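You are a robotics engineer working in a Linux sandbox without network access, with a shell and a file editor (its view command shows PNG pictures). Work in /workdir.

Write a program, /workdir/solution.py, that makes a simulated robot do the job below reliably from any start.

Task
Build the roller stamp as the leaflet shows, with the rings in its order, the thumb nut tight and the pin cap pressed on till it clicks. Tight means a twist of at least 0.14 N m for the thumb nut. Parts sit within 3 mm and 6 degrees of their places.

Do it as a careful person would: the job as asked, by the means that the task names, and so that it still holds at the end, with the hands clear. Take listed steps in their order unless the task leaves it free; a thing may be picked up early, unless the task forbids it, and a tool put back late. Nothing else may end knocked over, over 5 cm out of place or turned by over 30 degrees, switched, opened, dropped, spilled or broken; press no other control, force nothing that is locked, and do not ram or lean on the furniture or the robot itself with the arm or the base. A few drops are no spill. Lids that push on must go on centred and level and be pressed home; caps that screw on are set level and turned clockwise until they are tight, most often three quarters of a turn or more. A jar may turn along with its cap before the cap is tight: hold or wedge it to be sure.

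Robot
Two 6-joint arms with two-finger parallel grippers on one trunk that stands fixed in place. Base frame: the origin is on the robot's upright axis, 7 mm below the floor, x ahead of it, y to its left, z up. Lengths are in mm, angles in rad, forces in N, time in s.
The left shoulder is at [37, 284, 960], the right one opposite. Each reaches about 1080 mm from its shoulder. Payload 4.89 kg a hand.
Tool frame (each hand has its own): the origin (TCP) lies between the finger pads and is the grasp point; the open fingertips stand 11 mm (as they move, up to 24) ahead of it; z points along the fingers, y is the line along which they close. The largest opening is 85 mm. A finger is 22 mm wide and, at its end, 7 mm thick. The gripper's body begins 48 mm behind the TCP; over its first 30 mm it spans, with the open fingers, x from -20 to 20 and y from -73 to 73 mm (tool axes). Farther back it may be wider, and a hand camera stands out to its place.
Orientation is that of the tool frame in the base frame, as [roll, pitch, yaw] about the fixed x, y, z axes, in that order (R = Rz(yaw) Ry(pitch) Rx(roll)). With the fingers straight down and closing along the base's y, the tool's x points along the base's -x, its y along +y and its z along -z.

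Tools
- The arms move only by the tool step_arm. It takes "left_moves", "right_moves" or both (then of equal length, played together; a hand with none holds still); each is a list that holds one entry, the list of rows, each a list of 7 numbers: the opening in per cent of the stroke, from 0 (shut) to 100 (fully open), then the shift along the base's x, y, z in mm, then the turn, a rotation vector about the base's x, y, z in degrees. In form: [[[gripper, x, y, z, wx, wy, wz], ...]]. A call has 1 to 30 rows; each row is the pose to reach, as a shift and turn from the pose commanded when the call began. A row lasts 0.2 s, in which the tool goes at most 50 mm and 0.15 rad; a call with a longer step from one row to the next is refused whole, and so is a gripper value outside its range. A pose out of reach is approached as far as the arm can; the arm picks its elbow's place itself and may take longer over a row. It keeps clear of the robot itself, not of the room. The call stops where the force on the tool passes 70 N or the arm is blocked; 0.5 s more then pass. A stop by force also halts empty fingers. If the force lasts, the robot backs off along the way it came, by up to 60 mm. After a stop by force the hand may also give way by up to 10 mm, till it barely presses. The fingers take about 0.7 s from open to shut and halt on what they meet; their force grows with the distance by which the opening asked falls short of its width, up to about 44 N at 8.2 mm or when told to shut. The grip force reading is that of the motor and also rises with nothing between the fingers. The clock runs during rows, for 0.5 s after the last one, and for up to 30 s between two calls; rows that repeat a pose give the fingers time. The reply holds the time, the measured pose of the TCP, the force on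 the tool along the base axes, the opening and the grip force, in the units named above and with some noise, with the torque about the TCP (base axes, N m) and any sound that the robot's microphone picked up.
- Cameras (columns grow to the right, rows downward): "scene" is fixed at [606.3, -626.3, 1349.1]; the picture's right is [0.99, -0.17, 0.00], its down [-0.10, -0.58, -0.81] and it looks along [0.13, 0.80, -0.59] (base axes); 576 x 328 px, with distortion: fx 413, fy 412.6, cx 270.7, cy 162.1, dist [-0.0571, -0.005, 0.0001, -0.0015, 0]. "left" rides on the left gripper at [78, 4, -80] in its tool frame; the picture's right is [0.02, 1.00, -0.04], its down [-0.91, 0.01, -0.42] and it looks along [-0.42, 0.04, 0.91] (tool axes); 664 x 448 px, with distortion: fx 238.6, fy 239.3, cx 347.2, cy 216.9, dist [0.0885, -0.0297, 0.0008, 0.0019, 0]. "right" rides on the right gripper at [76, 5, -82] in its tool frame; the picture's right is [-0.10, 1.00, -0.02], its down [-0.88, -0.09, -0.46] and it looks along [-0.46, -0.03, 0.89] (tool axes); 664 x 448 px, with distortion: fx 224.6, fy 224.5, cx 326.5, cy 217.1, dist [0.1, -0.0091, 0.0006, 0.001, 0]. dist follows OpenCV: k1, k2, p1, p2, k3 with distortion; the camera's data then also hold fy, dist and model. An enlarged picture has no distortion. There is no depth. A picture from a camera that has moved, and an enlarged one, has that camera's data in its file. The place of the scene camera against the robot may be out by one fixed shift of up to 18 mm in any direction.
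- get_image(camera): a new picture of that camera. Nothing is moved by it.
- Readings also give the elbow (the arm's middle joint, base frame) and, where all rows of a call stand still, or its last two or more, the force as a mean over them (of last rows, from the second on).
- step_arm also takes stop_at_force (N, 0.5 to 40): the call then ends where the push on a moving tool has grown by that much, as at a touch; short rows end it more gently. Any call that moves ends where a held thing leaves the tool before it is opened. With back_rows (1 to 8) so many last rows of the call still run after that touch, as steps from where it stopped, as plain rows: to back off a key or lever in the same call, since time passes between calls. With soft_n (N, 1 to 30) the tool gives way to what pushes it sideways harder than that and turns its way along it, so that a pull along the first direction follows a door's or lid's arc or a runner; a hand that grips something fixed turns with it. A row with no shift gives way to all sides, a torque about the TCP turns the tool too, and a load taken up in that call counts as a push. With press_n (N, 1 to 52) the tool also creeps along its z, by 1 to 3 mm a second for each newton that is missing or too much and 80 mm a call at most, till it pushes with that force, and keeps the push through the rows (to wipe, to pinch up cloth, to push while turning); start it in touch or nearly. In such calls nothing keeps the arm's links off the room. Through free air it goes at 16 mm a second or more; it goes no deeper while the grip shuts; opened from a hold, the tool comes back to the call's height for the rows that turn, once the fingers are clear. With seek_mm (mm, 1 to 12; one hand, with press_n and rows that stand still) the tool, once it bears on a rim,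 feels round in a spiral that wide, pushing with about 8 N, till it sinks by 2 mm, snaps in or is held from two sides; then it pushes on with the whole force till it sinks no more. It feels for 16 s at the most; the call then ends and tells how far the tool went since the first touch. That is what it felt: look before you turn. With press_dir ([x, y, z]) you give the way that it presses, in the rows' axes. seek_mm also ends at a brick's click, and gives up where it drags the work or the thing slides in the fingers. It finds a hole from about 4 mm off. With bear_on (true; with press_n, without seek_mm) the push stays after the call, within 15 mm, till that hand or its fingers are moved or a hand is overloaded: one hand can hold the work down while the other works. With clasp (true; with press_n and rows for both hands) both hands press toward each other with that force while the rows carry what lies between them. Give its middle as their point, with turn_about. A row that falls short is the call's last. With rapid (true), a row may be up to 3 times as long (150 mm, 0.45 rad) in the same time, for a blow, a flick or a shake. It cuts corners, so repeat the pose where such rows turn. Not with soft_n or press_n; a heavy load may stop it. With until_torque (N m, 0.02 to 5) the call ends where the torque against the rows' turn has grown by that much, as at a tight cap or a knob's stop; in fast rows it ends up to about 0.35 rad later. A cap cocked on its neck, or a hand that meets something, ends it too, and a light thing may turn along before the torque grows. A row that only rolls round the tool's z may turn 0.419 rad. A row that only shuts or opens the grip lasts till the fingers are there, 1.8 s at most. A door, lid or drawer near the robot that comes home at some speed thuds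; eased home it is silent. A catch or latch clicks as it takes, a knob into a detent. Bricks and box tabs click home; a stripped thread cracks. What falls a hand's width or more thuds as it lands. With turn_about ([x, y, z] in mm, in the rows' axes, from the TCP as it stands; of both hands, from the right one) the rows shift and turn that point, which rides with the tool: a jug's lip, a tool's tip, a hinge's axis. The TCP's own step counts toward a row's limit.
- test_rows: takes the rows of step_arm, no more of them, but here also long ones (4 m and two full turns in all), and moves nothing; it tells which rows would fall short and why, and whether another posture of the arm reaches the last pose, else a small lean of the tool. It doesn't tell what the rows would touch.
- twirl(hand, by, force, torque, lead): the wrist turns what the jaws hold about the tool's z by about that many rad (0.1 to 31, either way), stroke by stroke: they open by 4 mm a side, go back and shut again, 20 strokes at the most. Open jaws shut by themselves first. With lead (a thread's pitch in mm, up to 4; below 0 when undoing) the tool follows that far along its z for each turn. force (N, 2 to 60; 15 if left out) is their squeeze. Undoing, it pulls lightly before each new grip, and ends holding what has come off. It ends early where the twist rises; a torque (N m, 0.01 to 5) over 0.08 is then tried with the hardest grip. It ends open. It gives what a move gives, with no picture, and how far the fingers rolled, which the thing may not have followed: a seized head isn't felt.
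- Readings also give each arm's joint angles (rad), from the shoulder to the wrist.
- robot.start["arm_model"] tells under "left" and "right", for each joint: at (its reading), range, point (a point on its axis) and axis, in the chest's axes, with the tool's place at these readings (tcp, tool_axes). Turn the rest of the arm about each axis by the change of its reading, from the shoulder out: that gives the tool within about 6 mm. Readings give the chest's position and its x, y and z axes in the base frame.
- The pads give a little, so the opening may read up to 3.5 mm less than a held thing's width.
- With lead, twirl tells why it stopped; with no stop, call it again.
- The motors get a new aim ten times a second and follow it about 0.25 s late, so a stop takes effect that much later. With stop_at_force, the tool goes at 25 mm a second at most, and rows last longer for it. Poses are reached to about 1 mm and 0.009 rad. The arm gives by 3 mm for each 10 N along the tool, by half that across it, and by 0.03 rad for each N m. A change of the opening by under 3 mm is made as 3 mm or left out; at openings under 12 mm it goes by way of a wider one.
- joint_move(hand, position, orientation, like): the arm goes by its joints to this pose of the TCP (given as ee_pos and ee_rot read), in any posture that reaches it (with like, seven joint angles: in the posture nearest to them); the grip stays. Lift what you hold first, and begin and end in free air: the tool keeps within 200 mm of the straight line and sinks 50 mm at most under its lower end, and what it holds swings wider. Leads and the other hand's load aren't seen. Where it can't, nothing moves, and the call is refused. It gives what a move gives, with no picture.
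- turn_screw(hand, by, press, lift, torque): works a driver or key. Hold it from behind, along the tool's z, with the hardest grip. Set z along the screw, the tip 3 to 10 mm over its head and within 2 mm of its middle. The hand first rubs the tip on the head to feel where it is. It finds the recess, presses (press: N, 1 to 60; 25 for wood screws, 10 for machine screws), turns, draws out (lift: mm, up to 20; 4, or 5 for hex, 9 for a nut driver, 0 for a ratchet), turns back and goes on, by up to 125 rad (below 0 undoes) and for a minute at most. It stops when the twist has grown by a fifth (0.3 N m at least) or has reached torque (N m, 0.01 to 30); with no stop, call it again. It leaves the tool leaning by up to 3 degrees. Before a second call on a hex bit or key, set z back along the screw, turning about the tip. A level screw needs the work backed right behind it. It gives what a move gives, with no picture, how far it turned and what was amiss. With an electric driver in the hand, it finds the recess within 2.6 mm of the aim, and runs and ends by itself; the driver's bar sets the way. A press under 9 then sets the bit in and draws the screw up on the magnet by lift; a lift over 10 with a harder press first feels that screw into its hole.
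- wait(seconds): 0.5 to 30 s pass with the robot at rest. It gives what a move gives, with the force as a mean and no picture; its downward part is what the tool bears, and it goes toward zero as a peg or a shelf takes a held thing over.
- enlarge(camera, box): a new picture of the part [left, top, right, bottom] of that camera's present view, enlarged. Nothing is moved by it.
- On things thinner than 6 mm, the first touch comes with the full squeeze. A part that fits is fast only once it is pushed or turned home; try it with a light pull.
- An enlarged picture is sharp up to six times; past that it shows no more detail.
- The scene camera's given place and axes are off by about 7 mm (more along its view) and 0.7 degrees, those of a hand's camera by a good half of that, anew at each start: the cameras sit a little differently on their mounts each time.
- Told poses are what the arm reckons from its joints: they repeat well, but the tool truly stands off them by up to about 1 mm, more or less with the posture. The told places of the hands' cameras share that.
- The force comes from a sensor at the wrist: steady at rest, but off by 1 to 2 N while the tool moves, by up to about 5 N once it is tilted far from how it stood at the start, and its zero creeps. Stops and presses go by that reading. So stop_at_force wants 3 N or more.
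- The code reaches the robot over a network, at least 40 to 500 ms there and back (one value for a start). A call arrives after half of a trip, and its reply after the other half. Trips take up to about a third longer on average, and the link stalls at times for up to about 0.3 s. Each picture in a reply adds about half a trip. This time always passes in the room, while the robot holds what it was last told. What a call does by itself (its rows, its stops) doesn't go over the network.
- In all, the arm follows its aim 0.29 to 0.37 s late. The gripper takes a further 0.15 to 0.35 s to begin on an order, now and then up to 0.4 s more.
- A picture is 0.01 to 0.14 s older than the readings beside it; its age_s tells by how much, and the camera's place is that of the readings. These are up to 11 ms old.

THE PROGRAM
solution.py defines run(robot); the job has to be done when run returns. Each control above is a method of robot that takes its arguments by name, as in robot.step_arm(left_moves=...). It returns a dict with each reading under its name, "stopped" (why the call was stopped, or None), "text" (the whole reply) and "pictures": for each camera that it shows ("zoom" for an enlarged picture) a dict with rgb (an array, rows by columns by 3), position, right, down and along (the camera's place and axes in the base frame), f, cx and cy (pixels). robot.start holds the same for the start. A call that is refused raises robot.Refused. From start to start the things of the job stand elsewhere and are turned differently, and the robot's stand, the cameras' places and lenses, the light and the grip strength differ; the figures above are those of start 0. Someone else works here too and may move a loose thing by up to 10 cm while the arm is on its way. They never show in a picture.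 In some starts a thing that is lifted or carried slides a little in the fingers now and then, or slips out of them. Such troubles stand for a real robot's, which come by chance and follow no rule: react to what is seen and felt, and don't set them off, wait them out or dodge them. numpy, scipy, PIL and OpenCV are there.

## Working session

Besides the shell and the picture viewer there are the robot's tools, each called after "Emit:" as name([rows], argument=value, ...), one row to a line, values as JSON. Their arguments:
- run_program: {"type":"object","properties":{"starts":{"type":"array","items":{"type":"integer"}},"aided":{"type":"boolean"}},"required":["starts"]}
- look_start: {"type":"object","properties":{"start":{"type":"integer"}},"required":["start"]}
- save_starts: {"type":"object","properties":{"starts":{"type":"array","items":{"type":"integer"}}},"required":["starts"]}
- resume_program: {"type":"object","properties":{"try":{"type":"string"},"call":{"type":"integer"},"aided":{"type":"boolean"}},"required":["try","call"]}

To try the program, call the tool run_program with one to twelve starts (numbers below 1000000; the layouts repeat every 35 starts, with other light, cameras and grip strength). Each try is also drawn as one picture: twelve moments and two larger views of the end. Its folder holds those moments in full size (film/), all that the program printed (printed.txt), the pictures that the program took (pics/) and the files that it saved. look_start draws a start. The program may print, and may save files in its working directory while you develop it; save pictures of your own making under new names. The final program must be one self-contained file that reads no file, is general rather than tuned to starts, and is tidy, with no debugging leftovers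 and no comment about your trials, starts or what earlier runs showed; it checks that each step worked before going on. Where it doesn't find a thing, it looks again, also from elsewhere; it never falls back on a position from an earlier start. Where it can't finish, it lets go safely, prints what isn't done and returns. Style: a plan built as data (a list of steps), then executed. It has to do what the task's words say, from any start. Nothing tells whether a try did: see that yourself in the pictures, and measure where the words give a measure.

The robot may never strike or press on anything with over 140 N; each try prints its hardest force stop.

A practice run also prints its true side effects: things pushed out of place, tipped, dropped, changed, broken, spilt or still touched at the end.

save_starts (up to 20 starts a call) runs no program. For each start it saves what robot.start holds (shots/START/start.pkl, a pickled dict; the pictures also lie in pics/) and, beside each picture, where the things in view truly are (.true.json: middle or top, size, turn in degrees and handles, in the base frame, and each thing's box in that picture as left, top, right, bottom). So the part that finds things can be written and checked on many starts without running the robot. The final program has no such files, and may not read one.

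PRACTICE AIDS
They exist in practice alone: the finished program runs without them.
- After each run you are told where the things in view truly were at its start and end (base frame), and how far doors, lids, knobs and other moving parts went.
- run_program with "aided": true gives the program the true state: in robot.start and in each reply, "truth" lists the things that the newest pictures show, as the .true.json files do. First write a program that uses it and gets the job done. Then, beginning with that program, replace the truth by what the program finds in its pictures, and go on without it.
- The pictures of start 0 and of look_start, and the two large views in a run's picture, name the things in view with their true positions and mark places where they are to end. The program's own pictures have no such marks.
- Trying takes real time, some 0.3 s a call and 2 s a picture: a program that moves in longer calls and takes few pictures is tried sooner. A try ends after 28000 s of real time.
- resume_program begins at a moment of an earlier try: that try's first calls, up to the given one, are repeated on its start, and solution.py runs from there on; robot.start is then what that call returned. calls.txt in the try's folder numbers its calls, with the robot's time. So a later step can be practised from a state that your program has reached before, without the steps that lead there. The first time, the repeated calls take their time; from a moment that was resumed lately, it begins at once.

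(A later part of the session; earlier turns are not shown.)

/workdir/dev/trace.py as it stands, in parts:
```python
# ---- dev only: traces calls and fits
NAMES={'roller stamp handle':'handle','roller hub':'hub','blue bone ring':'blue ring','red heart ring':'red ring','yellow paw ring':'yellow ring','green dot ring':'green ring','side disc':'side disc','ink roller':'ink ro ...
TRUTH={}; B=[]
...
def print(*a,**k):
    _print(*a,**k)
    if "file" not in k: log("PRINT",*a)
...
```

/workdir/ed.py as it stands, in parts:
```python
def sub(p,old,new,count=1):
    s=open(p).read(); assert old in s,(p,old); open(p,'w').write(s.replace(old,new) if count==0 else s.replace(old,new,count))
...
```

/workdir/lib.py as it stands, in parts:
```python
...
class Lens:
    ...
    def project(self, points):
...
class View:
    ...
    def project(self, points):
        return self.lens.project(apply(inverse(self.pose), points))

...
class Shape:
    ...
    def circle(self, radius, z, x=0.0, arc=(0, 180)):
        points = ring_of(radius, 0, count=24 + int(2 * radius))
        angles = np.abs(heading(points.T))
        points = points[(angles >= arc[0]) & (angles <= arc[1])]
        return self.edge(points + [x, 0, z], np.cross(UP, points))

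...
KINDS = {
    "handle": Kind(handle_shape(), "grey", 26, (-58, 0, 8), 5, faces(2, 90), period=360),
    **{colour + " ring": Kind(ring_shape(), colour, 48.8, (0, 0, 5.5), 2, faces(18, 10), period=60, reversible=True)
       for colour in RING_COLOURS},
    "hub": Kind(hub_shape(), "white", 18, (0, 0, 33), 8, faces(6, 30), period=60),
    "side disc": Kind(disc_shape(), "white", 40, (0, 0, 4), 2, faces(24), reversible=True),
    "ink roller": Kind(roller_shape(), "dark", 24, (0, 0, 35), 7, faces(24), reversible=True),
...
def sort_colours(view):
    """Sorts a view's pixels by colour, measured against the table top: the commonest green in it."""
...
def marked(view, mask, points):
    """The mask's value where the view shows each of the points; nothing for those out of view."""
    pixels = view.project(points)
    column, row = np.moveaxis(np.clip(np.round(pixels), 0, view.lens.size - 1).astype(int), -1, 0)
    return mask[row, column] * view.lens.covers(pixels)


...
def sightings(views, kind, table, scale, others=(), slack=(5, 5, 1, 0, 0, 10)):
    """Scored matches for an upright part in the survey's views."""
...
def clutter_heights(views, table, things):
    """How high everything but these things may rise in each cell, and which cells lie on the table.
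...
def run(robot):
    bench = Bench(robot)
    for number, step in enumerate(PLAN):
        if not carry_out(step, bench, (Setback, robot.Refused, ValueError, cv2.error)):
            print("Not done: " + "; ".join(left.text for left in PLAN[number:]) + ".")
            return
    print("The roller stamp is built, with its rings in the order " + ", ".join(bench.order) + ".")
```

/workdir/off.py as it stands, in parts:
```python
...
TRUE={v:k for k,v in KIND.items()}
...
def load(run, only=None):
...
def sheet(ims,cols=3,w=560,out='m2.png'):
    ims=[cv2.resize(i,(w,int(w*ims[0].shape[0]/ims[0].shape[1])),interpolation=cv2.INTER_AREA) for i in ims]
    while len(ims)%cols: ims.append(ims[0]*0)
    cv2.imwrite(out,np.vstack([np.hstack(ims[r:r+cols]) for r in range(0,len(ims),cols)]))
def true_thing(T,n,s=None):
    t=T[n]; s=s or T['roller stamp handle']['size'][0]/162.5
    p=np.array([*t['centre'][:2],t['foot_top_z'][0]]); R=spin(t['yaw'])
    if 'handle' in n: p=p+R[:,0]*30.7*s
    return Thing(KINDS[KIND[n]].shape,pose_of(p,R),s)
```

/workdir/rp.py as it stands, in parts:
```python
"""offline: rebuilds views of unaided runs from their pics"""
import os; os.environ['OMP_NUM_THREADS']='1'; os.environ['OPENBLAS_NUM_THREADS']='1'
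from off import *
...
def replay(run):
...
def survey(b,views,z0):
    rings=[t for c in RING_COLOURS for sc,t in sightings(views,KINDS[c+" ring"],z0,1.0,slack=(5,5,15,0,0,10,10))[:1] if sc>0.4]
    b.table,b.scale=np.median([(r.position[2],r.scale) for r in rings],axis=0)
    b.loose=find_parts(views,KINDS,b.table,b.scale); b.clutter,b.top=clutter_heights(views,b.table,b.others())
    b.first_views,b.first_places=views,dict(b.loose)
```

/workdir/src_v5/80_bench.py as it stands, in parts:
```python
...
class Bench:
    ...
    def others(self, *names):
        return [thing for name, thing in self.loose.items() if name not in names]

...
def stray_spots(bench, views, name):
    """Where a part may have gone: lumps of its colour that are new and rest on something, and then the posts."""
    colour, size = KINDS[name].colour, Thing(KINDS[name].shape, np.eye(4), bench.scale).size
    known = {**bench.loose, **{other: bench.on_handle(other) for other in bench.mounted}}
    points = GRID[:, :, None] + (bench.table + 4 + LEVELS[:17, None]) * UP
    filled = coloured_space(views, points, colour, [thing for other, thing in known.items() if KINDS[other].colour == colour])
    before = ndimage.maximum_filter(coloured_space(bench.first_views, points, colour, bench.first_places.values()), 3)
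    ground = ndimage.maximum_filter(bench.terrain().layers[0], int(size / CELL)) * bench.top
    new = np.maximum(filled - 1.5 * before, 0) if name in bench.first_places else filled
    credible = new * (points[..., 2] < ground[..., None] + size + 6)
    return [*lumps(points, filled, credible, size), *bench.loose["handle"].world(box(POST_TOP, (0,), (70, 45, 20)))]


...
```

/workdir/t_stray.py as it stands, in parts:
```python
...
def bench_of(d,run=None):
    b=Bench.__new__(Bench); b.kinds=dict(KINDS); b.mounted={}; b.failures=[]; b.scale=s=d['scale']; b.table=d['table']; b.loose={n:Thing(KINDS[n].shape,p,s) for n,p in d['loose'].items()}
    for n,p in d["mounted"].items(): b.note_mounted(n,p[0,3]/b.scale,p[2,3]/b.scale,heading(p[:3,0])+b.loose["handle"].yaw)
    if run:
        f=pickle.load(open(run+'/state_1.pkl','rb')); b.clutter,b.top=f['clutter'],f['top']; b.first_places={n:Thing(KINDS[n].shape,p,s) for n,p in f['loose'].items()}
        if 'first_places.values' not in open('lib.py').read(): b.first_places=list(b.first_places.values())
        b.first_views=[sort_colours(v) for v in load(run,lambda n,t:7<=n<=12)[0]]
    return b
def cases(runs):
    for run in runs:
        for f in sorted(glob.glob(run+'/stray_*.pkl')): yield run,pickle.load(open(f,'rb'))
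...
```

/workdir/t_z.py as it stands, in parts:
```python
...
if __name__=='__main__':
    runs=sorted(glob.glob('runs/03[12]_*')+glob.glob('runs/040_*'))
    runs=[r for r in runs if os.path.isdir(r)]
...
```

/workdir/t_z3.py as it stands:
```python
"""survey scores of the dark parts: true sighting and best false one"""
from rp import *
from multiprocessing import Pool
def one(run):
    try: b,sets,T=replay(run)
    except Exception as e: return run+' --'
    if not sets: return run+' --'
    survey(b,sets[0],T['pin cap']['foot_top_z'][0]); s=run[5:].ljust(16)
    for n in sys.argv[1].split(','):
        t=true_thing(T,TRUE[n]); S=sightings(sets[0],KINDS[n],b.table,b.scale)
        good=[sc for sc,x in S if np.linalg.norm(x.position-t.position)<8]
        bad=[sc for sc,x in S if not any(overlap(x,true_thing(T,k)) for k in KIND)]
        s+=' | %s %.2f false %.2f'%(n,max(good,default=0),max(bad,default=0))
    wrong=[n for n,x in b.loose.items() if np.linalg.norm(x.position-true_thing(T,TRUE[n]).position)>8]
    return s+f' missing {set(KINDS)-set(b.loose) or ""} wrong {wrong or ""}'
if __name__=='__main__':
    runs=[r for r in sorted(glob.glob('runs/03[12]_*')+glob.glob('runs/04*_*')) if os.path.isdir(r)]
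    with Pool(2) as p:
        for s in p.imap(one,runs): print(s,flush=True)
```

```bash
cd /workdir && cat src/82_handling.py src/84_building.py src/86_fastening.py
```

```text
# ------------------------------------------------------------------------------ handling parts

EASY_REACH = 835.0  # from the shoulder, with the fingers straight down
UPRIGHT = 6.0  # the greatest tilt at which a part is taken straight to its seat
TILTS = (0, -10, 10, -20, 20, -30, 30, -40, 40, -50, -60)


def squared_up(kind, thing):
    """A part in the tool frame, after the pads have pushed it to their middle and turned it flat against them."""
    normal = max(kind.faces @ thing.pose[:3, :3].T, key=lambda normal: normal[1])
    turned = thing.at(pose_of(axes=turn(swing(normal, (0, 1, 0))) @ thing.pose[:3, :3]))
    return thing.at(shifted(turned.pose, thing.world(kind.hold) * (1, 0, 1) - turned.world(kind.hold)))


def pick_up(bench, name, transfer):
    hand, kind, closing = transfer.hand, transfer.kind, transfer.grasp[:3, 1]
    width, tilt = kind.width * bench.scale, -swing(-UP, transfer.grasp[:3, 2]) @ closing

    def grasp():
        axes = max(tool_directions(kind, bench.loose[name], [tilt]), key=lambda axes: axes[:, 1] @ closing,
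                   default=transfer.grasp[:3, :3])
        return grasp_on(kind, bench.loose[name], axes, transfer.final_up)

    bench.loose[name] = transfer.thing
    bench.failures.append(transfer.grasp)
    hand.set_grip(width + OPEN_BY)
    travel(bench, hand, shifted(transfer.grasp, HOVER * UP))
    from_above = look_closely(bench, hand, name)
    hand.move(shifted(grasp(), HOVER * UP), within=1.0)
    if hand.lower(hand.pose[2, 3] - grasp()[2, 3], force=5) and hand.pose[2, 3] > grasp()[2, 3] + 4:
        del bench.loose[name]
        raise Setback(f"something is in the way of taking the {name}")
    look_closely(bench, hand, name, [from_above])
    hand.move(grasp(), FINE)
    hand.set_grip(width - SQUEEZE)
    thing = bench.loose.pop(name)
    if abs(hand.opening - width) > 4:
        raise Setback(f"the fingers did not close on the {name}")
    hand.load = squared_up(kind, thing.at(inverse(hand.pose) @ thing.pose))
    hand.clicked, bench.taken = False, (name, hand.pose)
    bench.failures.pop()


def let_go(hand):
    hand.load = None
    hand.set_grip(hand.opening + EASE_BY)


def put_down(bench, hand, name, release):
    travel(bench, hand, shifted(release, 15 * UP))
    hand.lower(25, force=4, stride=1.0)
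    bench.loose[name] = hand.load.at(hand.pose @ hand.load.pose).settled(bench.table, 15.0)
    let_go(hand)
    hand.move(shifted(hand.pose, 40 * UP))


def free_places(bench, name, turns, cost):
    """Poses on the bare table for a part, in each of the turns; they come with their costs, cheapest first."""
    thing, places = bench.loose[name], []
    room = CELL * ndimage.distance_transform_edt((bench.terrain(name).layers[0] < bench.table + 1) & bench.top)
    spots = GRID[::5, ::5][room[::5, ::5] > 20] + bench.table * UP
    for axes in turns:
        turned = thing.at(pose_of(axes=axes))
        gaps = room[cells_of(spots[:, None] + turned.surface[::7])].min(1)
        costs = cost(spots, axes) + 250 / np.clip(gaps, 1, 45) + np.linalg.norm(spots - thing.position, axis=1) / 30
        lift = -turned.corners[:, 2].min() * UP
        places += [(costs[index], pose_of(spots[index] + lift, axes)) for index in np.argsort(costs)[:80] if gaps[index] > 8]
    return sorted(places, key=lambda place: place[0])


def relocate(bench, name, ways):
    """Moves a part in the easiest of the ways: each is how to hold it, how it lies, and the places for it."""
    terrain, transfer = bench.terrain(name), None
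    for kind, thing, places in ways:
        transfer = best_transfer(terrain, bench.hands, kind, thing, places, TILTS, transfer.cost if transfer else 300) or transfer
    if not transfer:
        del bench.loose[name]
        raise Setback(f"there is no way to take the {name}")
    pick_up(bench, name, transfer)
    left = transfer.hand.load.at(transfer.release @ transfer.hand.load.pose).settled(bench.table, 8.0)
    put_down(bench, transfer.hand, name, left.pose @ inverse(transfer.hand.load.pose))


def lay_ready(bench, name, reluctance):
    """Sets a part down free, within easy reach, and to one side of where both hands work.

    It is stood upright, or laid on its side if it was upside down.  Where that costs more than
    `reluctance` over just moving it, it is just moved.
    """
    thing, kind = bench.loose[name], KINDS[name]

    def places(up, surcharge=0):
        def cost(spots, axes):
            nearer, farther = np.sort([hand.distance(spots) - EASY_REACH for hand in bench.hands], axis=0)
            return surcharge + np.maximum(nearer + 30, 0) / 2 + np.maximum(90 - farther, 0) / 5 + 5 * (1 + axes[0, 2])

        lying = turn(swing(up, UP)) if up[2] > -0.999 else FINGERS_DOWN
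        return free_places(bench, name, [spin(yaw) @ lying for yaw in range(0, 360, 30)], cost)

    ways = [(kind, thing, places(up)) for up in (faces(6) if thing.tilt > 135 else [UP])]
    if thing.tilt > 60 and kind.reversible:
        ways.append((kind, thing.reversed(), places(UP)))
    if thing.tilt > UPRIGHT:
        ways += [(hold, thing, places(thing.pose[2, :3], reluctance)) for hold in (kind, kind.by_its_ends())]
    relocate(bench, name, ways)


def brace(bench, handle):
    """The hand that steadies the handle by its grip while the other one turns the nut, and its pose."""
    hand = max(bench.hands, key=lambda hand: -hand.sign * handle.pose[1, 0])
    return hand, grasp_on(replace(KINDS["handle"], hold=(-90, 0, 8)), handle, tool_axes(handle.yaw, 35), UP)


def unhandiness(bench, spots, axes):
    """How far the handle's posts would be out of easy reach, and how far its grip from pointing to one side."""
    posts = [spots + post * bench.scale * axes[:, 0] for post in POST_TOP]
    beyond = np.max([hand.distance(points) for hand in bench.hands for points in posts], axis=0) - EASY_REACH
    return np.maximum(beyond, 0) + 2 * max(abs(abs(heading(axes[:, 0])) - 72) - 28, 0)


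def place_handle(bench):
    """Sees to it that both hands can work on the handle where it lies; parts that leave it no room are moved first."""
    handle = find(bench, "handle")

    def workable(pose, tolerance):
        terrain = bench.terrain(*(name for name in KINDS if name not in ("ink roller", "pin cap")))
        return (unhandiness(bench, pose[:3, 3], pose[:3, :3]) < tolerance
                and awkwardness(terrain, *brace(bench, handle.at(pose)), bench.width("handle") + OPEN_BY) < tolerance + 5)

    def cost(spots, axes):
        return unhandiness(bench, spots, axes) + abs(wrap(heading(axes[:, 0]) - handle.yaw)) / 30

    def places():
        free = free_places(bench, "handle", [spin(yaw) for yaw in range(0, 360, 10)], cost)
        return (place for place in free if workable(place[1], 15))

    if handle.tilt < LEVEL and workable(handle.pose, 40 if bench.mounted else 20):
        return
    remoteness = {name: max(hand.distance(thing.position) for hand in bench.hands) for name, thing in bench.loose.items()}
    for name in sorted(remoteness, key=remoteness.get)[:5]:
        if name != "handle" and not any(places()):
            lay_ready(bench, name, reluctance=0)
    relocate(bench, "handle", [(bench.kinds["handle"], handle, places())])
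    look_closely(bench, bench.nearest_hand(bench.loose["handle"].position), "handle")


# ---------------------------------------------------------------------- putting the parts on


def lookout(bench, axes, post, hanging=25.0):
    """A pose from which the hand's camera sees the post, past what hangs so far below the TCP."""
    top = bench.loose["handle"].world((post, 0, POST_TOP[AXLE]))
    return pose_of(top + (hanging + 18) * UP - 28 * axes[:, 0], axes)


def look_down_on(bench, post):
    """Brings the nearest hand over a post, and the handle's pose up to date."""
    hand = bench.nearest_hand(find(bench, "handle").position)
    travel(bench, hand, lookout(bench, tool_axes(heading(-hand.pose[:3, 0])), post))
    hand.set_grip(max(hand.grip, 45))
    look_closely(bench, hand, "handle")
    return hand


def seats(bench, name, post, height):
    """The poses in which a part may sit on its post."""
    spot = bench.loose["handle"].world((post, 0, height))
    yaws = bench.on_handle("hub").yaw + np.arange(0, 360, 60) if name.endswith("ring") else np.arange(0, 360, 15)
    return [(0, pose_of(spot, spin(yaw))) for yaw in yaws]


def way_to_seat(bench, name, post, height):
    """How to take a part to its seat; one that lies too far, hemmed in or fallen over is first laid ready."""
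    for reluctance in range(40, 160, 25):
        handle = find(bench, "handle")
        if handle.tilt > LEVEL or unhandiness(bench, handle.position, spin(90)) > 40:
            place_handle(bench)
        thing = find(bench, name)
        targets = seats(bench, name, post, height)
        transfer = thing.tilt < UPRIGHT and best_transfer(bench.terrain(name), bench.hands, KINDS[name], thing, targets)
        if transfer:
            return transfer
        lay_ready(bench, name, reluctance)
    raise Setback(f"there is no way to bring the {name} to its seat")


def aim(bench, hand, name, post, height):
    """The seat of the part in the hand, as that hand's own camera shows it."""
    look_closely(bench, hand, "handle")
    if name.endswith("ring"):
        hub = look_at_mounted(bench, hand, "hub", yaws=range(-30, 30, 2))
        bench.note_mounted("hub", AXLE, POST_FOOT, hub.yaw)
        spot = hub.world((0, 0, height - POST_FOOT))
    else:
        spot = look_at_mounted(bench, hand, "handle", box(POST_TOP, (0,), (40, POST_TOP[AXLE]))).world((post, 0, height))
    look_at_load(hand)
    yaw = heading((hand.pose @ hand.load.pose)[:3, 0])
    return pose_of(spot, spin(yaw + wrap(hub.yaw - yaw, 60) if name.endswith("ring") else yaw))


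def slide_on(hand, seat, drop, feel_for_hole):
    """Lowers the held part over its post with a light push; tells whether it came down to its seat."""
    def left_to_go():
        if not hand.grips:
            raise Setback("the part slipped out of the fingers")
        return (hand.pose @ hand.load.pose)[2, 3] - seat[2, 3]

    def sinks_home():
        before = np.inf
        while 1 < left_to_go() < before - 1:
            before = left_to_go()
            hand.press(6, 1.5 + before / 15)
        return left_to_go() < 3

    above = shifted(seat, (drop + 5) * UP) @ inverse(hand.load.pose)
    hand.move(at_height(above, hand.pose[2, 3]))
    hand.move(above, FINE, stride=15.0)
    if sinks_home():
        return True
    if feel_for_hole:
        hand.press(7, 0.6, seek_mm=3)
    else:
        hand.play([[0, 0, 0, 0, 0, 7 * np.sin(phase)] for phase in np.linspace(0, 2 * np.pi, 20)], press_n=5)
    return sinks_home()


def is_seated(bench, name, post, height):
    """Looks whether the part sits in its place, and notes it if so."""
    hand, kind = look_down_on(bench, post), KINDS[name]
    seat = Thing(kind.shape, pose_of(bench.loose["handle"].world((post, 0, height))), bench.scale)
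    view = hand.look_at(surroundings(seat.corners, 6))
    thing, shown = fit_on_stamp(view, seat, range(0, kind.period + 1, 4), (0.7, 0.7, 1.5, 2, 2, 3), bench.stamp_without(name))
    if shown < CLEARLY_SEEN or np.linalg.norm(thing.position - seat.position) > 3 or thing.tilt > 5:
        return False
    bench.note_mounted(name, post, height, thing.yaw)
    return True


def mount(bench, name, post, height):
    """Takes a part from the table and slides it down a post until its foot is at that height."""
    if name not in bench.loose and bench.taken and bench.taken[0] == name and is_seated(bench, name, post, height):
        return
    transfer = way_to_seat(bench, name, post, height)
    hand, axes = transfer.hand, tool_axes(heading(-transfer.release[:3, 0]))
    pick_up(bench, name, transfer)
    for attempt in range(3):
        travel(bench, hand, lookout(bench, axes, post, hand.load.position[2]))
        seat = aim(bench, hand, name, post, height)
        if slide_on(hand, seat, (POST_TOP[post] - height) * bench.scale, feel_for_hole=attempt > 0):
            break
    else:
        raise Setback(f"the {name} does not slide on")
    let_go(hand)
    if not is_seated(bench, name, post, height):
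        raise Setback(f"the {name} does not sit in its place")


def mount_ring(bench, index):
    mount(bench, bench.order[index] + " ring", AXLE, POST_FOOT + FLANGE_TOP + index * RING_HEIGHT)


# ----------------------------------------------------------------------------------- fastening

PITCH = 1.0
SNUG, TIGHT, AIMED_TWIST = 0.08, 0.14, 0.22  # N m
STROKE_TURN = 300.0


def steady_handle(bench):
    """One hand takes hold of the handle's grip, leaning away from the axle."""
    hand, grasp = brace(bench, bench.loose["handle"])
    travel(bench, hand, shifted(grasp, HOVER * UP))
    hand.set_grip(bench.width("handle") + OPEN_BY)
    look_closely(bench, hand, "handle")
    hand.move(shifted(brace(bench, bench.loose["handle"])[1], 30 * UP), FINE)
    if hand.lower(29, force=6):
        raise Setback("something is in the way of holding the handle")
    hand.set_grip(bench.width("handle") - SQUEEZE)
    if abs(hand.opening - bench.width("handle")) > 4:
        raise Setback("the fingers did not close on the handle")
    return hand


def take_nut(bench, hand):
    """Winds the open hand back, and grips the nut where the camera shows it; gives the nut's height."""
    axes = tool_axes(hand.bearing(hand.pose) + STROKE_TURN / 2)
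    hand.move(pose_of(hand.pose[:3, 3], axes))
    nut = look_at_mounted(bench, hand, "thumb nut", slack=(0.5, 0.5, 3))
    height = bench.loose["handle"].local(nut.position)[2]
    bench.note_mounted("thumb nut", AXLE, height, nut.yaw)
    hand.move(grasp_on(KINDS["thumb nut"], nut, axes, UP), FINE, stride=10.0)
    hand.set_grip(bench.width("thumb nut") - SQUEEZE)
    if not hand.grips:
        raise Setback("the fingers did not close on the thumb nut")
    return height


def quick_stroke(hand, angle, twist):
    """Turns clockwise along the thread; tells whether the nut resisted with that twist."""
    rows = [[0, 0, -PITCH * turned / 360, 0, 0, -turned] for turned in np.arange(10, angle + 1, 10)]
    return bool(hand.play(rows, until_torque=twist)["stopped"])


def twist_home(hand):
    """Turns on in small steps with the hardest grip, reading the twist at rest after each; gives the greatest.

    Pads that slip short of the aimed twist get a little farther with a quick stroke.
    """
    hand.set_grip(0)
    readings = [hand.twist]
    while len(readings) < 30 and max(readings) - readings[0] < AIMED_TWIST:
        hand.play([[0, 0, 0, 0, 0, -3]] * 3)
        readings.append(hand.twist)
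    if max(readings) - readings[0] < 0.9 * AIMED_TWIST:
        quick_stroke(hand, STROKE_TURN / 2, readings[0] + AIMED_TWIST - hand.twist)
    return max(*readings, hand.twist)


def tighten_nut(bench):
    """Screws the nut down with one hand while the other keeps the handle from turning along."""
    place_handle(bench)
    holder = steady_handle(bench)
    hand = bench.partner(holder)
    above = pose_of(bench.on_handle("thumb nut").position + 60 * UP, tool_axes())
    hand.set_grip(bench.width("thumb nut") + OPEN_BY)
    hand.move(at_height(above, above[2, 3] + 60))
    hand.move(above)
    look_closely(bench, hand, "handle")
    snug, twist = False, 0.0
    for _ in range(18):
        height = take_nut(bench, hand)
        strained = twist_home(hand) if snug else None
        snug = not snug and quick_stroke(hand, STROKE_TURN, SNUG)
        hand.set_grip(bench.width("thumb nut") + 12)
        if strained is not None:
            twist = max(twist, strained - hand.twist)
            if twist > TIGHT + 0.015:
                break
    hand.move(above)
    park(hand)
    let_go(holder)
    park(holder)
    if twist < TIGHT or height > NUT_SEAT + 2.5:
        raise Setback("the thumb nut is not tight")
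    print(f"The thumb nut took a twist of {twist:.2f} N m.")


def press_cap(bench):
    """Presses on the cap with the shut fingertips, a little harder each time, till it clicks."""
    hand = look_down_on(bench, PIN)
    if not hand.clicked:
        cap = look_at_mounted(bench, hand, "pin cap")
        above = pose_of((*cap.position[:2], cap.corners[:, 2].max() + fingertip(0) + 4), tool_axes(heading(-hand.pose[:3, 0])))
        hand.set_grip(0)
        hand.move(at_height(above, hand.pose[2, 3]))
        hand.move(above, FINE, stride=10.0)
        for force in range(4, 53, 6):
            if not hand.clicked:
                hand.press(force, 2)
        hand.move(shifted(above, 15 * UP))
        look_down_on(bench, PIN)
    look_at_mounted(bench, hand, "pin cap")
    if not hand.clicked:
        raise Setback("the pin cap did not click")
```

```bash
cd /workdir && cat > t_z4.py <<'EOF'
"""never-seen parts: distance of each proposed spot from the truth"""
from rp import *
from multiprocessing import Pool
def one(run):
    try: b,sets,T=replay(run)
    except Exception as e: return run+' --'
    if not sets: return run+' --'
    survey(b,sets[0],T['pin cap']['foot_top_z'][0]); s=run[5:].ljust(16); full=dict(b.loose)
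    for n in ('pin cap','ink roller','thumb nut','hub','side disc','red ring'):
        b.loose={k:v for k,v in full.items() if k!=n}; b.first_places=dict(b.loose)
        b.clutter,b.top=clutter_heights(sets[0],b.table,b.others())
        t=true_thing(T,TRUE[n]); d=[np.linalg.norm(x-t.middle) for x in stray_spots(b,sets[0],n)[:-6]]
        s+=' | %s %s'%(n,next((i for i,x in enumerate(d) if x<22),'-'))
    return s
if __name__=='__main__':
    runs=[r for r in sorted(glob.glob('runs/040_*')) if os.path.isdir(r)]
    with Pool(2) as p:
        for s in p.imap(one,runs): print(s,flush=True)
EOF
time python t_z4.py > o1.txt
python - <<'EOF'
from ed import *
sub('src/80_bench.py','''    """Where a part may have gone: lumps of its colour that are new and rest on something, and then the posts."""
''','''    """Where a part may have gone: lumps of its colour that are new and rest on something, and then the posts.

    A part that has not been seen before needn't be new, but has to lie amid bare table.
    """
''')
sub('src/80_bench.py','''    new = np.maximum(filled - 1.5 * before, 0) if name in bench.first_places else filled
''','''    free = ndimage.uniform_filter((bench.clutter == 0) * 1.0, int(size)) > 0.4
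    new = np.maximum(filled - 1.5 * before, 0) if name in bench.first_places else filled * free[..., None]
''')
EOF
./build.sh; python t_z4.py > o2.txt; paste o1.txt <(cut -c17- o2.txt)
```

```text
040_start100019  | pin cap 0 | ink roller 0 | thumb nut 0 | hub - | side disc 0 | red ring 0	 | pin cap 0 | ink roller 0 | thumb nut 0 | hub - | side disc 0 | red ring 0
040_start110030  | pin cap 1 | ink roller 0 | thumb nut 0 | hub - | side disc 0 | red ring 0	 | pin cap 0 | ink roller 0 | thumb nut 0 | hub - | side disc 0 | red ring 0
040_start120006  | pin cap 0 | ink roller 0 | thumb nut 0 | hub - | side disc 1 | red ring 0	 | pin cap 0 | ink roller 0 | thumb nut 0 | hub - | side disc 1 | red ring 0
040_start130017  | pin cap 0 | ink roller 0 | thumb nut - | hub 3 | side disc - | red ring 0	 | pin cap 0 | ink roller 0 | thumb nut 0 | hub 3 | side disc 3 | red ring 0
040_start20014   | pin cap 0 | ink roller 0 | thumb nut 0 | hub - | side disc 1 | red ring 0	 | pin cap 0 | ink roller 0 | thumb nut 0 | hub - | side disc 1 | red ring 0
040_start30010   | pin cap - | ink roller 0 | thumb nut 0 | hub - | side disc 1 | red ring 0	 | pin cap 1 | ink roller 0 | thumb nut 0 | hub 2 | side disc 1 | red ring 0
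040_start40021   | pin cap - | ink roller 0 | thumb nut 0 | hub - | side disc 1 | red ring 0	 | pin cap 0 | ink roller 0 | thumb nut 0 | hub - | side disc 0 | red ring 0
040_start50033   | pin cap 1 | ink roller 0 | thumb nut 0 | hub - | side disc 2 | red ring 0	 | pin cap 0 | ink roller 0 | thumb nut 0 | hub - | side disc 1 | red ring 0
040_start60009   | pin cap 2 | ink roller 0 | thumb nut - | hub - | side disc 3 | red ring 0	 | pin cap 0 | ink roller 0 | thumb nut 1 | hub - | side disc 3 | red ring 0
040_start70020   | pin cap 2 | ink roller 0 | thumb nut 0 | hub - | side disc 1 | red ring 0	 | pin cap 0 | ink roller 0 | thumb nut 0 | hub - | side disc 0 | red ring 0
040_start80032   | pin cap 2 | ink roller 0 | thumb nut 0 | hub - | side disc - | red ring 0	 | pin cap 0 | ink roller 0 | thumb nut 0 | hub - | side disc 2 | red ring 0
040_start90008   | pin cap 2 | ink roller 0 | thumb nut 0 | hub - | side disc 1 | red ring 0	 | pin cap 0 | ink roller 0 | thumb nut 0 | hub - | side disc 1 | red ring 0
real	4m8.688s
user	7m41.571s
sys	0m25.269s
```

```bash
cd /workdir && time python t_z3.py "hub,side disc,thumb nut,handle,green ring,yellow ring" | sed 's/false/f/g; s/missing  wrong //g'
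```

```text
031_start212     | hub 0.71 f 0.10 | side disc 0.72 f 0.14 | thumb nut 0.82 f 0.00 | handle 0.62 f 0.12 | green ring 0.81 f 0.00 | yellow ring 0.79 f 0.27 
031_start215     | hub 0.66 f 0.20 | side disc 0.69 f 0.21 | thumb nut 0.76 f 0.15 | handle 0.62 f 0.14 | green ring 0.86 f 0.00 | yellow ring 0.86 f 0.18 
031_start227     | hub 0.70 f 0.21 | side disc 0.79 f 0.00 | thumb nut 0.68 f 0.21 | handle 0.60 f 0.20 | green ring 0.70 f 0.00 | yellow ring 0.67 f 0.24 
031_start231     | hub 0.61 f 0.20 | side disc 0.69 f 0.22 | thumb nut 0.70 f 0.21 | handle 0.62 f 0.16 | green ring 0.87 f 0.00 | yellow ring 0.78 f 0.27 
031_start239     | hub 0.80 f 0.11 | side disc 0.75 f 0.20 | thumb nut 0.75 f 0.00 | handle 0.57 f 0.15 | green ring 0.86 f 0.00 | yellow ring 0.81 f 0.00 
031_start243     | hub 0.83 f 0.00 | side disc 0.76 f 0.00 | thumb nut 0.80 f 0.21 | handle 0.62 f 0.17 | green ring 0.87 f 0.00 | yellow ring 0.85 f 0.00 
032_start1050    | hub 0.75 f 0.20 | side disc 0.59 f 0.20 | thumb nut 0.79 f 0.21 | handle 0.66 f 0.20 | green ring 0.75 f 0.00 | yellow ring 0.79 f 0.25 
032_start10511   | hub 0.82 f 0.17 | side disc 0.74 f 0.24 | thumb nut 0.80 f 0.23 | handle 0.60 f 0.14 | green ring 0.80 f 0.00 | yellow ring 0.87 f 0.29 
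032_start11562   | hub 0.84 f 0.17 | side disc 0.79 f 0.25 | thumb nut 0.73 f 0.24 | handle 0.69 f 0.09 | green ring 0.83 f 0.00 | yellow ring 0.83 f 0.20 
032_start12613   | hub 0.85 f 0.00 | side disc 0.79 f 0.00 | thumb nut 0.84 f 0.17 | handle 0.60 f 0.13 | green ring 0.90 f 0.00 | yellow ring 0.86 f 0.00 
032_start2101    | hub 0.81 f 0.14 | side disc 0.75 f 0.19 | thumb nut 0.81 f 0.00 | handle 0.60 f 0.17 | green ring 0.87 f 0.00 | yellow ring 0.87 f 0.00 
032_start3153    | hub 0.80 f 0.19 | side disc 0.62 f 0.33 | thumb nut 0.77 f 0.19 | handle 0.62 f 0.00 | green ring 0.86 f 0.00 | yellow ring 0.85 f 0.00 
032_start4204    | hub 0.71 f 0.16 | side disc 0.80 f 0.14 | thumb nut 0.78 f 0.00 | handle 0.62 f 0.09 | green ring 0.83 f 0.00 | yellow ring 0.88 f 0.19 
032_start5256    | hub 0.76 f 0.00 | side disc 0.69 f 0.00 | thumb nut 0.88 f 0.00 | handle 0.59 f 0.18 | green ring 0.87 f 0.00 | yellow ring 0.84 f 0.00 
runs/032_start6307 --
032_start7358    | hub 0.81 f 0.23 | side disc 0.77 f 0.24 | thumb nut 0.76 f 0.00 | handle 0.66 f 0.23 | green ring 0.83 f 0.00 | yellow ring 0.87 f 0.27 
032_start8409    | hub 0.77 f 0.00 | side disc 0.71 f 0.00 | thumb nut 0.73 f 0.00 | handle 0.60 f 0.13 | green ring 0.63 f 0.22 | yellow ring 0.82 f 0.00 
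032_start9460    | hub 0.71 f 0.20 | side disc 0.76 f 0.20 | thumb nut 0.67 f 0.28 | handle 0.62 f 0.10 | green ring 0.84 f 0.00 | yellow ring 0.86 f 0.24 
040_start100019  | hub 0.75 f 0.17 | side disc 0.81 f 0.21 | thumb nut 0.83 f 0.00 | handle 0.60 f 0.13 | green ring 0.78 f 0.00 | yellow ring 0.86 f 0.00 
040_start110030  | hub 0.65 f 0.09 | side disc 0.69 f 0.21 | thumb nut 0.67 f 0.00 | handle 0.64 f 0.13 | green ring 0.83 f 0.00 | yellow ring 0.80 f 0.00 
040_start120006  | hub 0.79 f 0.17 | side disc 0.71 f 0.21 | thumb nut 0.73 f 0.21 | handle 0.65 f 0.15 | green ring 0.85 f 0.00 | yellow ring 0.87 f 0.00 
040_start130017  | hub 0.62 f 0.13 | side disc 0.63 f 0.15 | thumb nut 0.61 f 0.19 | handle 0.56 f 0.17 | green ring 0.72 f 0.00 | yellow ring 0.72 f 0.25 
040_start20014   | hub 0.84 f 0.26 | side disc 0.74 f 0.21 | thumb nut 0.82 f 0.00 | handle 0.66 f 0.14 | green ring 0.81 f 0.00 | yellow ring 0.85 f 0.22 
040_start30010   | hub 0.83 f 0.18 | side disc 0.72 f 0.18 | thumb nut 0.75 f 0.00 | handle 0.61 f 0.17 | green ring 0.85 f 0.00 | yellow ring 0.87 f 0.00 
040_start40021   | hub 0.83 f 0.00 | side disc 0.78 f 0.00 | thumb nut 0.78 f 0.21 | handle 0.58 f 0.12 | green ring 0.89 f 0.00 | yellow ring 0.89 f 0.23 
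040_start50033   | hub 0.77 f 0.20 | side disc 0.72 f 0.20 | thumb nut 0.84 f 0.19 | handle 0.57 f 0.16 | green ring 0.83 f 0.00 | yellow ring 0.92 f 0.19 
040_start60009   | hub 0.72 f 0.00 | side disc 0.67 f 0.00 | thumb nut 0.68 f 0.00 | handle 0.60 f 0.13 | green ring 0.88 f 0.00 | yellow ring 0.80 f 0.26 
040_start70020   | hub 0.79 f 0.23 | side disc 0.68 f 0.22 | thumb nut 0.74 f 0.00 | handle 0.58 f 0.14 | green ring 0.85 f 0.00 | yellow ring 0.87 f 0.18 
040_start80032   | hub 0.62 f 0.20 | side disc 0.62 f 0.21 | thumb nut 0.65 f 0.25 | handle 0.55 f 0.15 | green ring 0.73 f 0.00 | yellow ring 0.73 f 0.24 
040_start90008   | hub 0.69 f 0.00 | side disc 0.77 f 0.00 | thumb nut 0.68 f 0.17 | handle 0.56 f 0.12 | green ring 0.77 f 0.00 | yellow ring 0.84 f 0.00 
real	5m47.624s
user	11m6.476s
sys	0m2.615s
```

```bash
cd /workdir && cat > t_z5.py <<'EOF'
"""stray cases of the dark parts; and the stamp's survey score"""
import os; os.environ['OMP_NUM_THREADS']='1'; os.environ['OPENBLAS_NUM_THREADS']='1'
from t_stray import *
from multiprocessing import Pool
def one(a):
    run,d=a; name=d['name']; c=np.array(d['truth']['centre']); b=bench_of(d,run)
    views=[sort_colours(v) for v in load(run,lambda n,t:n in d['views'])[0]]
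    s=f"{run[5:]:14s} {d['close']:4d} {name:11s} tilt {d['truth'].get('tilt',0):4.0f} "
    if sys.argv[1]=='stamp':
        return s+' mounted %d '%len(b.mounted)+str([(round(sc,2),int(np.linalg.norm(t.position-b.loose['handle'].position))) for sc,t in sightings(views,b.kinds['handle'],b.table,b.scale)])
    return s+str([int(np.linalg.norm(x-c)) for x in stray_spots(b,views,name)[:-6]])
def fit(a):
    run,d=a; c=np.array(d['truth']['centre']); b,views,close,(sc,t)=replay(run,d)
    return f"{run[5:]:14s} {d['close']:4d} {d['name']:11s} spot {np.linalg.norm(d['spot']-c):4.0f} score {sc:.2f} err {np.linalg.norm(t.middle-c):4.0f} tilt {t.tilt:4.0f} {d['truth'].get('tilt',0):4.0f}"
if __name__=='__main__':
    C=list(cases([r for r in sorted(glob.glob('runs/0*_*')) if os.path.isdir(r)]))
    if sys.argv[1]!='stamp': C=[(r,d) for r,d in C if KINDS[d['name']].colour=='dark']
    if sys.argv[1]!='fit': C=list({(r,d['views'][0]):(r,d) for r,d in C}.values())
    with Pool(2) as p:
        for s in p.imap(fit if sys.argv[1]=='fit' else one,C): print(s,flush=True)
EOF
cp lib.py lib_new.py; cp solution_v5.py lib.py; python t_z5.py spots > o1.txt; cp lib_new.py lib.py; python t_z5.py spots > o2.txt; paste o1.txt <(cut -c42- o2.txt)
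```

```text
023_start1      169 ink roller  tilt   33 [10, 88, 554, 70]	 [9, 88, 564, 76]
023_start1      187 ink roller  tilt   33 [10, 90, 481, 96]	 [10, 90, 96, 481]
023_start1      198 ink roller  tilt   33 [7, 88, 75, 73]	 [6, 88, 76, 416]
023_start1      217 ink roller  tilt   33 [10, 88, 554, 68]	 [9, 88, 564, 443]
023_start1      235 ink roller  tilt   33 [10, 90, 78, 96]	 [10, 90, 96, 76]
023_start1      253 ink roller  tilt   33 [6, 88, 80, 73]	 [6, 88, 412, 76]
023_start1      271 ink roller  tilt   33 [9, 90, 72, 559]	 [9, 90, 74, 468]
023_start5      171 ink roller  tilt   90 [4, 108, 46, 112]	 [4, 108, 114, 170]
023_start5      181 ink roller  tilt   90 [4, 103, 132, 308]	 [6, 106, 132, 175]
023_start5      191 ink roller  tilt   90 [4, 104, 46, 113]	 [4, 104, 114, 318]
023_start5      201 ink roller  tilt   90 [4, 108, 113, 421]	 [4, 110, 113, 100]
023_start5      211 ink roller  tilt   90 [4, 103, 131, 177]	 [6, 104, 128, 175]
023_start5      221 ink roller  tilt   90 [4, 104, 46, 117]	 [4, 104, 117, 100]
023_start5      231 ink roller  tilt   90 [4, 107, 115, 100]	 [4, 109, 117, 104]
023_start5      254 pin cap     tilt   90 [3, 196, 263, 371]	 [5, 194, 262, 262]
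023_start5      263 pin cap     tilt   90 [3, 194, 270, 124]	 [4, 194, 271, 263]
023_start5      273 pin cap     tilt   90 [196, 3, 259, 82]	 [3, 194, 260, 259]
025_start13     241 ink roller  tilt   27 [8, 72, 95, 158]	 [8, 95, 72, 160]
025_start13     261 pin cap     tilt  180 [3, 228, 315, 249]	 [3, 228, 315, 393]
025_start13     270 pin cap     tilt  180 [3, 228, 315, 289]	 [3, 228, 309, 312]
025_start13     279 pin cap     tilt  180 [4, 229, 319, 253]	 [3, 229, 319, 305]
025_start13     288 pin cap     tilt  180 [3, 316, 226, 384]	 [3, 313, 226, 394]
025_start13     297 pin cap     tilt  180 [3, 233, 317, 286]	 [3, 230, 311, 317]
025_start13     313 pin cap     tilt   90 [244, 260, 334, 273]	 [243, 260, 334, 273]
025_start13     323 pin cap     tilt   90 [2, 330, 238, 371]	 [2, 324, 240, 408]
025_start8      195 ink roller  tilt   90 [5, 55, 129, 77]	 [4, 53, 129, 77]
025_start8      216 pin cap     tilt    0 [3, 175, 205, 181]	 [2, 171, 205, 178]
026_start17     160 ink roller  tilt   90 [10, 83, 158, 225]	 [10, 83, 155, 83]
026_start17     181 pin cap     tilt  180 [2, 83, 68, 150]	 [2, 83, 68, 149]
026_start17     200 pin cap     tilt  180 [3, 44, 108, 74]	 [3, 100, 44, 71]
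026_start17     221 pin cap     tilt  180 [3, 101, 69, 125]	 [3, 67, 101, 157]
026_start21     157 ink roller  tilt   90 [5, 116, 72, 53]	 [5, 54, 115, 68]
026_start21     195 pin cap     tilt  180 [132, 148, 211, 156]	 [129, 148, 211, 159]
027_start1      137 pin cap     tilt    0 [5, 135, 151, 122]	 [5, 150, 133, 55]
027_start24     119 pin cap     tilt   90 [4, 173, 245, 181]	 [4, 175, 245, 224]
027_start8       87 ink roller  tilt    0 [3, 222, 214, 220]	 [3, 219, 210, 220]
028_start149    120 ink roller  tilt   90 [11, 159, 198, 160]	 [11, 159, 200, 159]
028_start149    132 ink roller  tilt   90 [5, 167, 211, 298]	 [7, 167, 211, 298]
029_start154     97 pin cap     tilt    0 [2, 200, 215, 178]	 [3, 200, 215, 224]
029_start160     95 ink roller  tilt    0 [5, 270, 247, 275]	 [5, 270, 256, 70]
029_start165    112 pin cap     tilt    0 [4, 105, 56, 98]	 [3, 105, 62, 93]
030_start155    121 pin cap     tilt    0 [2, 90, 68, 43]	 [3, 94, 37, 68]
030_start168    119 ink roller  tilt    0 [4, 67, 58, 146]	 [4, 67, 58, 140]
037_start340    104 pin cap     tilt    0 [4, 56, 102, 95]	 [592, 583, 101, 4]
```

```bash
cd /workdir && cat > t_z6.py <<'EOF'
from t_stray import *
run='runs/037_start340'
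for r,d in cases([run]):
    if d['name']!='pin cap': continue
    b=bench_of(d,run); views=[sort_colours(v) for v in load(run,lambda n,t:n in d['views'])[0]]
    S=stray_spots(b,views,'pin cap')[:-6]; print(S,d['truth']['centre'],b.table,'pin cap' in b.first_places, b.first_places['pin cap'].position); ims=[]
    for v in views:
        o=v.raw[...,::-1].copy(); o[v.colours['dark']]=o[v.colours['dark']]//2+np.uint8((127,0,127))
        for i,s in enumerate(S):
            p=v.project(s).astype(int); cv2.circle(o,tuple(p),10,(0,255,255) if i<2 else (0,0,255),1)
        ims.append(o[::-1,::-1].copy())
    sheet(ims); break
EOF
python t_z6.py
```

```text
[array([ 969. , -573. ,  734.9]), array([ 927. , -576. ,  734.9]), array([735. ,  78. , 734.9]), array([783. , -12. , 740.9])] [785.0, -10.0, 738.0] 730.8970399477804 True [783.51 -10.05 731.02]
```

View /workdir/m2.png

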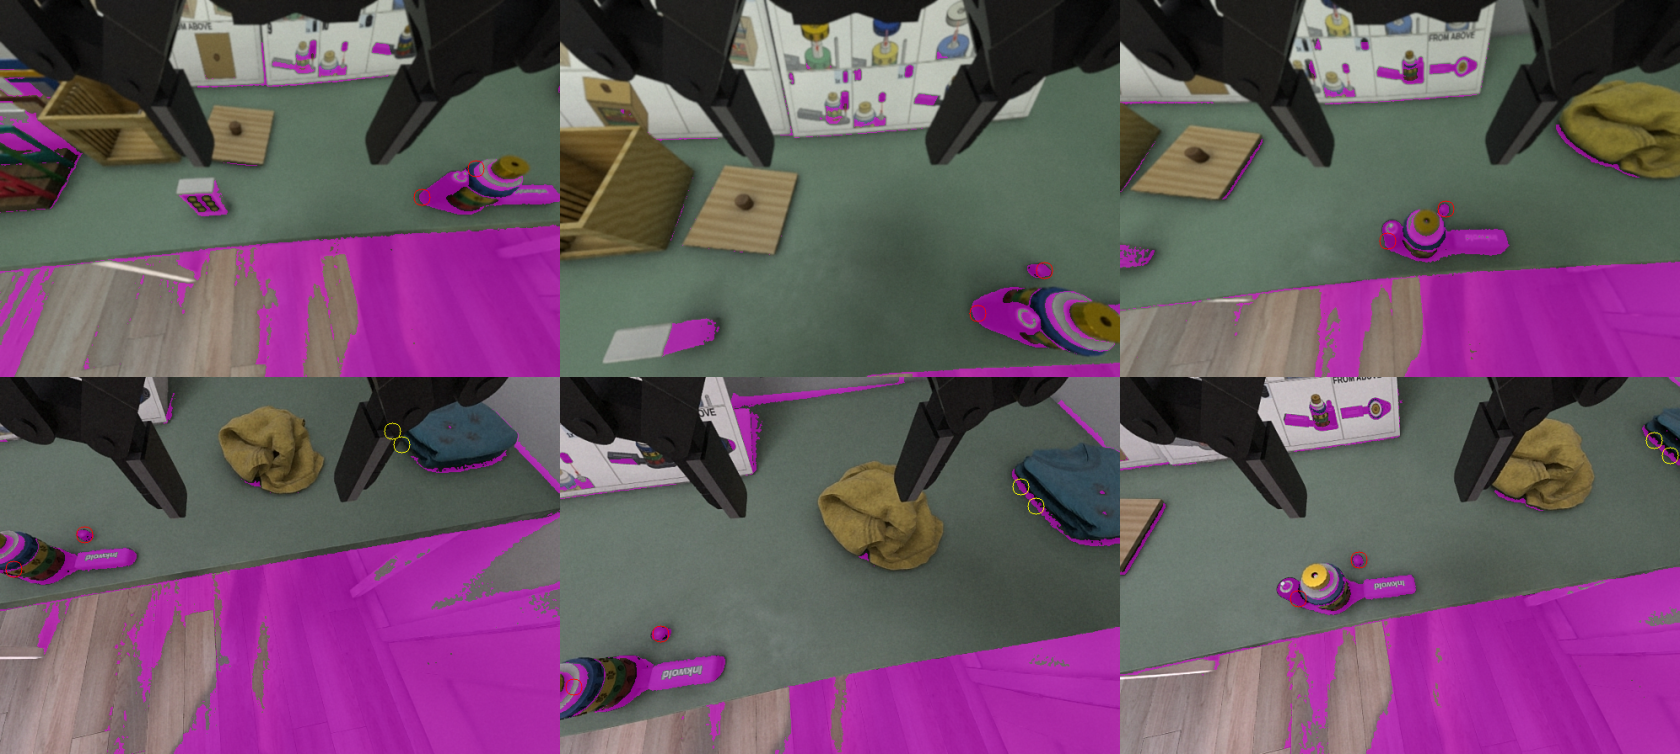

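```bash
cd /workdir && cat > t_z7.py <<'EOF'
from t_stray import *
run='runs/037_start340'
print([(v.number,v.tag,v.hand.side) for v in load(run,lambda n,t:n<=22)[0]])
for r,d in cases([run]):
    if d['name']!='pin cap': continue
    b=bench_of(d,run); views=[sort_colours(v) for v in load(run,lambda n,t:n in d['views'])[0]]
    S=np.array(stray_spots(b,views,'pin cap')[:-6])
    for vs in (views,b.first_views):
        print([v.eye for v in vs])
        print(np.array([marked(v,v.colours['dark']*v.shades['dark'],S) for v in vs]).T, np.array([marked(v,v.colours['open'],S) for v in vs]).T*1)
    ims=[]
    for v in b.first_views:
        o=v.raw[...,::-1].copy(); o[v.colours['dark']]=o[v.colours['dark']]//2+np.uint8((127,0,127))
        for i,s in enumerate(S):
            p=v.project(s).astype(int); cv2.circle(o,tuple(p),10,(0,255,255) if i<2 else (0,0,255),1)
        ims.append(o[::-1,::-1].copy())
    sheet(ims[3:]); break
EOF
python t_z7.py; cat runs/037_start340/printed.txt | grep -i setback
```

```text
[(1, '', 'left'), (2, '', 'left'), (3, '', 'left'), (4, '', 'left'), (5, '', 'right'), (6, '', 'right'), (7, '', 'right'), (8, '', 'right'), (9, '', 'left'), (10, '', 'left'), (11, '', 'left'), (12, '', 'right'), (13, '', 'right'), (14, '', 'right'), (15, '', 'right'), (16, '', 'left'), (17, '', 'left'), (18, '', 'left'), (19, '', 'left'), (20, '', 'left'), (21, '', 'left'), (22, '', 'left')]
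[array([ 586.54,  292.47, 1014.22]), array([ 741.05,  233.06, 1014.13]), array([ 656.54,   53.64, 1014.4 ]), array([ 578.4 , -286.64, 1020.85]), array([ 734.5 , -226.04, 1020.75]), array([ 648.52,  -45.46, 1020.75])]
[[0.   0.   0.   0.   1.   1.  ]
 [0.   0.   0.   0.   1.   1.  ]
 [1.   1.   1.   1.   0.   1.  ]
 [0.29 1.   1.   0.5  0.68 0.97]] [[0 0 0 0 1 1]
 [0 0 0 0 1 1]
 [1 1 1 1 1 1]
 [1 1 1 1 1 1]]
[array([ 598.81, -195.65, 1119.65]), array([ 598.81, -195.65, 1119.65]), array([ 586.7 ,  292.27, 1015.3 ]), array([ 741.45,  233.94, 1013.91]), array([ 657.46,   53.94, 1014.42]), array([ 579.  , -285.95, 1021.35])]
[[0.   0.   0.   0.   0.   0.  ]
 [0.   0.   0.   0.   0.   0.  ]
 [0.   0.   0.   0.   0.   0.  ]
 [0.   0.   0.94 1.   0.92 0.65]] [[0 1 0 0 0 0]
 [0 1 0 0 0 0]
 [0 0 1 1 1 1]
 [0 0 1 1 1 1]]
Setback in the step 'set the pin cap on the pin': the pin cap is no longer where it was.
```

```bash
cd /workdir && sed -i 's/lambda n,t:7<=n<=12/lambda n,t:7<=n-2*(run>"runs\/033")<=12/' t_stray.py && python t_z6.py; cp solution_v5.py lib.py; timeout 280 python t_z5.py fit > o1.txt; cp lib_new.py lib.py; timeout 280 python t_z5.py fit > o2.txt; wc -l o1.txt o2.txt; paste o1.txt <(cut -c42- o2.txt) | grep -v "score 0.00.*score 0.00"
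```

```text
[array([735. ,  78. , 734.9]), array([783. , -12. , 740.9]), array([726. , -12. , 746.9]), array([732. , -87. , 734.9])] [785.0, -10.0, 738.0] 730.8970399477804 True [783.51 -10.05 731.02]
   72 o1.txt
   71 o2.txt
  143 total
023_start1      160 ink roller  spot  302 score 0.30 err  317 tilt   82   33	 score 0.30 err  317 tilt   82   33
023_start1      178 ink roller  spot  143 score 0.42 err  154 tilt   81   33	 score 0.42 err  154 tilt   81   33
023_start1      179 ink roller  spot  223 score 0.43 err  225 tilt   81   33	 score 0.43 err  225 tilt   81   33
023_start1      180 ink roller  spot  195 score 0.43 err  209 tilt   81   33	 score 0.43 err  209 tilt   81   33
023_start1      196 ink roller  spot   92 score 0.34 err   98 tilt   87   33	 score 0.34 err   98 tilt   87   33
023_start1      208 ink roller  spot  302 score 0.31 err  309 tilt   81   33	 score 0.31 err  309 tilt   81   33
023_start1      228 ink roller  spot  243 score 0.37 err  237 tilt   80   33	 score 0.37 err  237 tilt   80   33
023_start1      229 ink roller  spot  206 score 0.38 err  228 tilt   80   33	 score 0.38 err  228 tilt   80   33
023_start1      244 ink roller  spot   86 score 0.41 err   92 tilt   70   33	 score 0.41 err   92 tilt   70   33
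023_start1      246 ink roller  spot  139 score 0.45 err  156 tilt   89   33	 score 0.45 err  156 tilt   89   33
023_start1      247 ink roller  spot   87 score 0.45 err   90 tilt   64   33	 score 0.45 err   90 tilt   64   33
023_start5      171 ink roller  spot    5 score 0.54 err    3 tilt   87   90	 score 0.54 err    3 tilt   87   90
023_start5      181 ink roller  spot    5 score 0.50 err    1 tilt   89   90	 score 0.57 err    3 tilt   89   90
023_start5      191 ink roller  spot    5 score 0.54 err    3 tilt   76   90	 score 0.54 err    3 tilt   76   90
023_start5      201 ink roller  spot    5 score 0.65 err    3 tilt   88   90	 score 0.65 err    3 tilt   88   90
023_start5      211 ink roller  spot    5 score 0.44 err    2 tilt   86   90	 score 0.59 err    4 tilt   89   90
023_start5      221 ink roller  spot    5 score 0.51 err    3 tilt   89   90	 score 0.52 err    2 tilt   78   90
023_start5      231 ink roller  spot    5 score 0.52 err    1 tilt   90   90	 score 0.49 err    1 tilt   87   90
023_start5      263 pin cap     spot    3 score 0.36 err    1 tilt   45   90	
```

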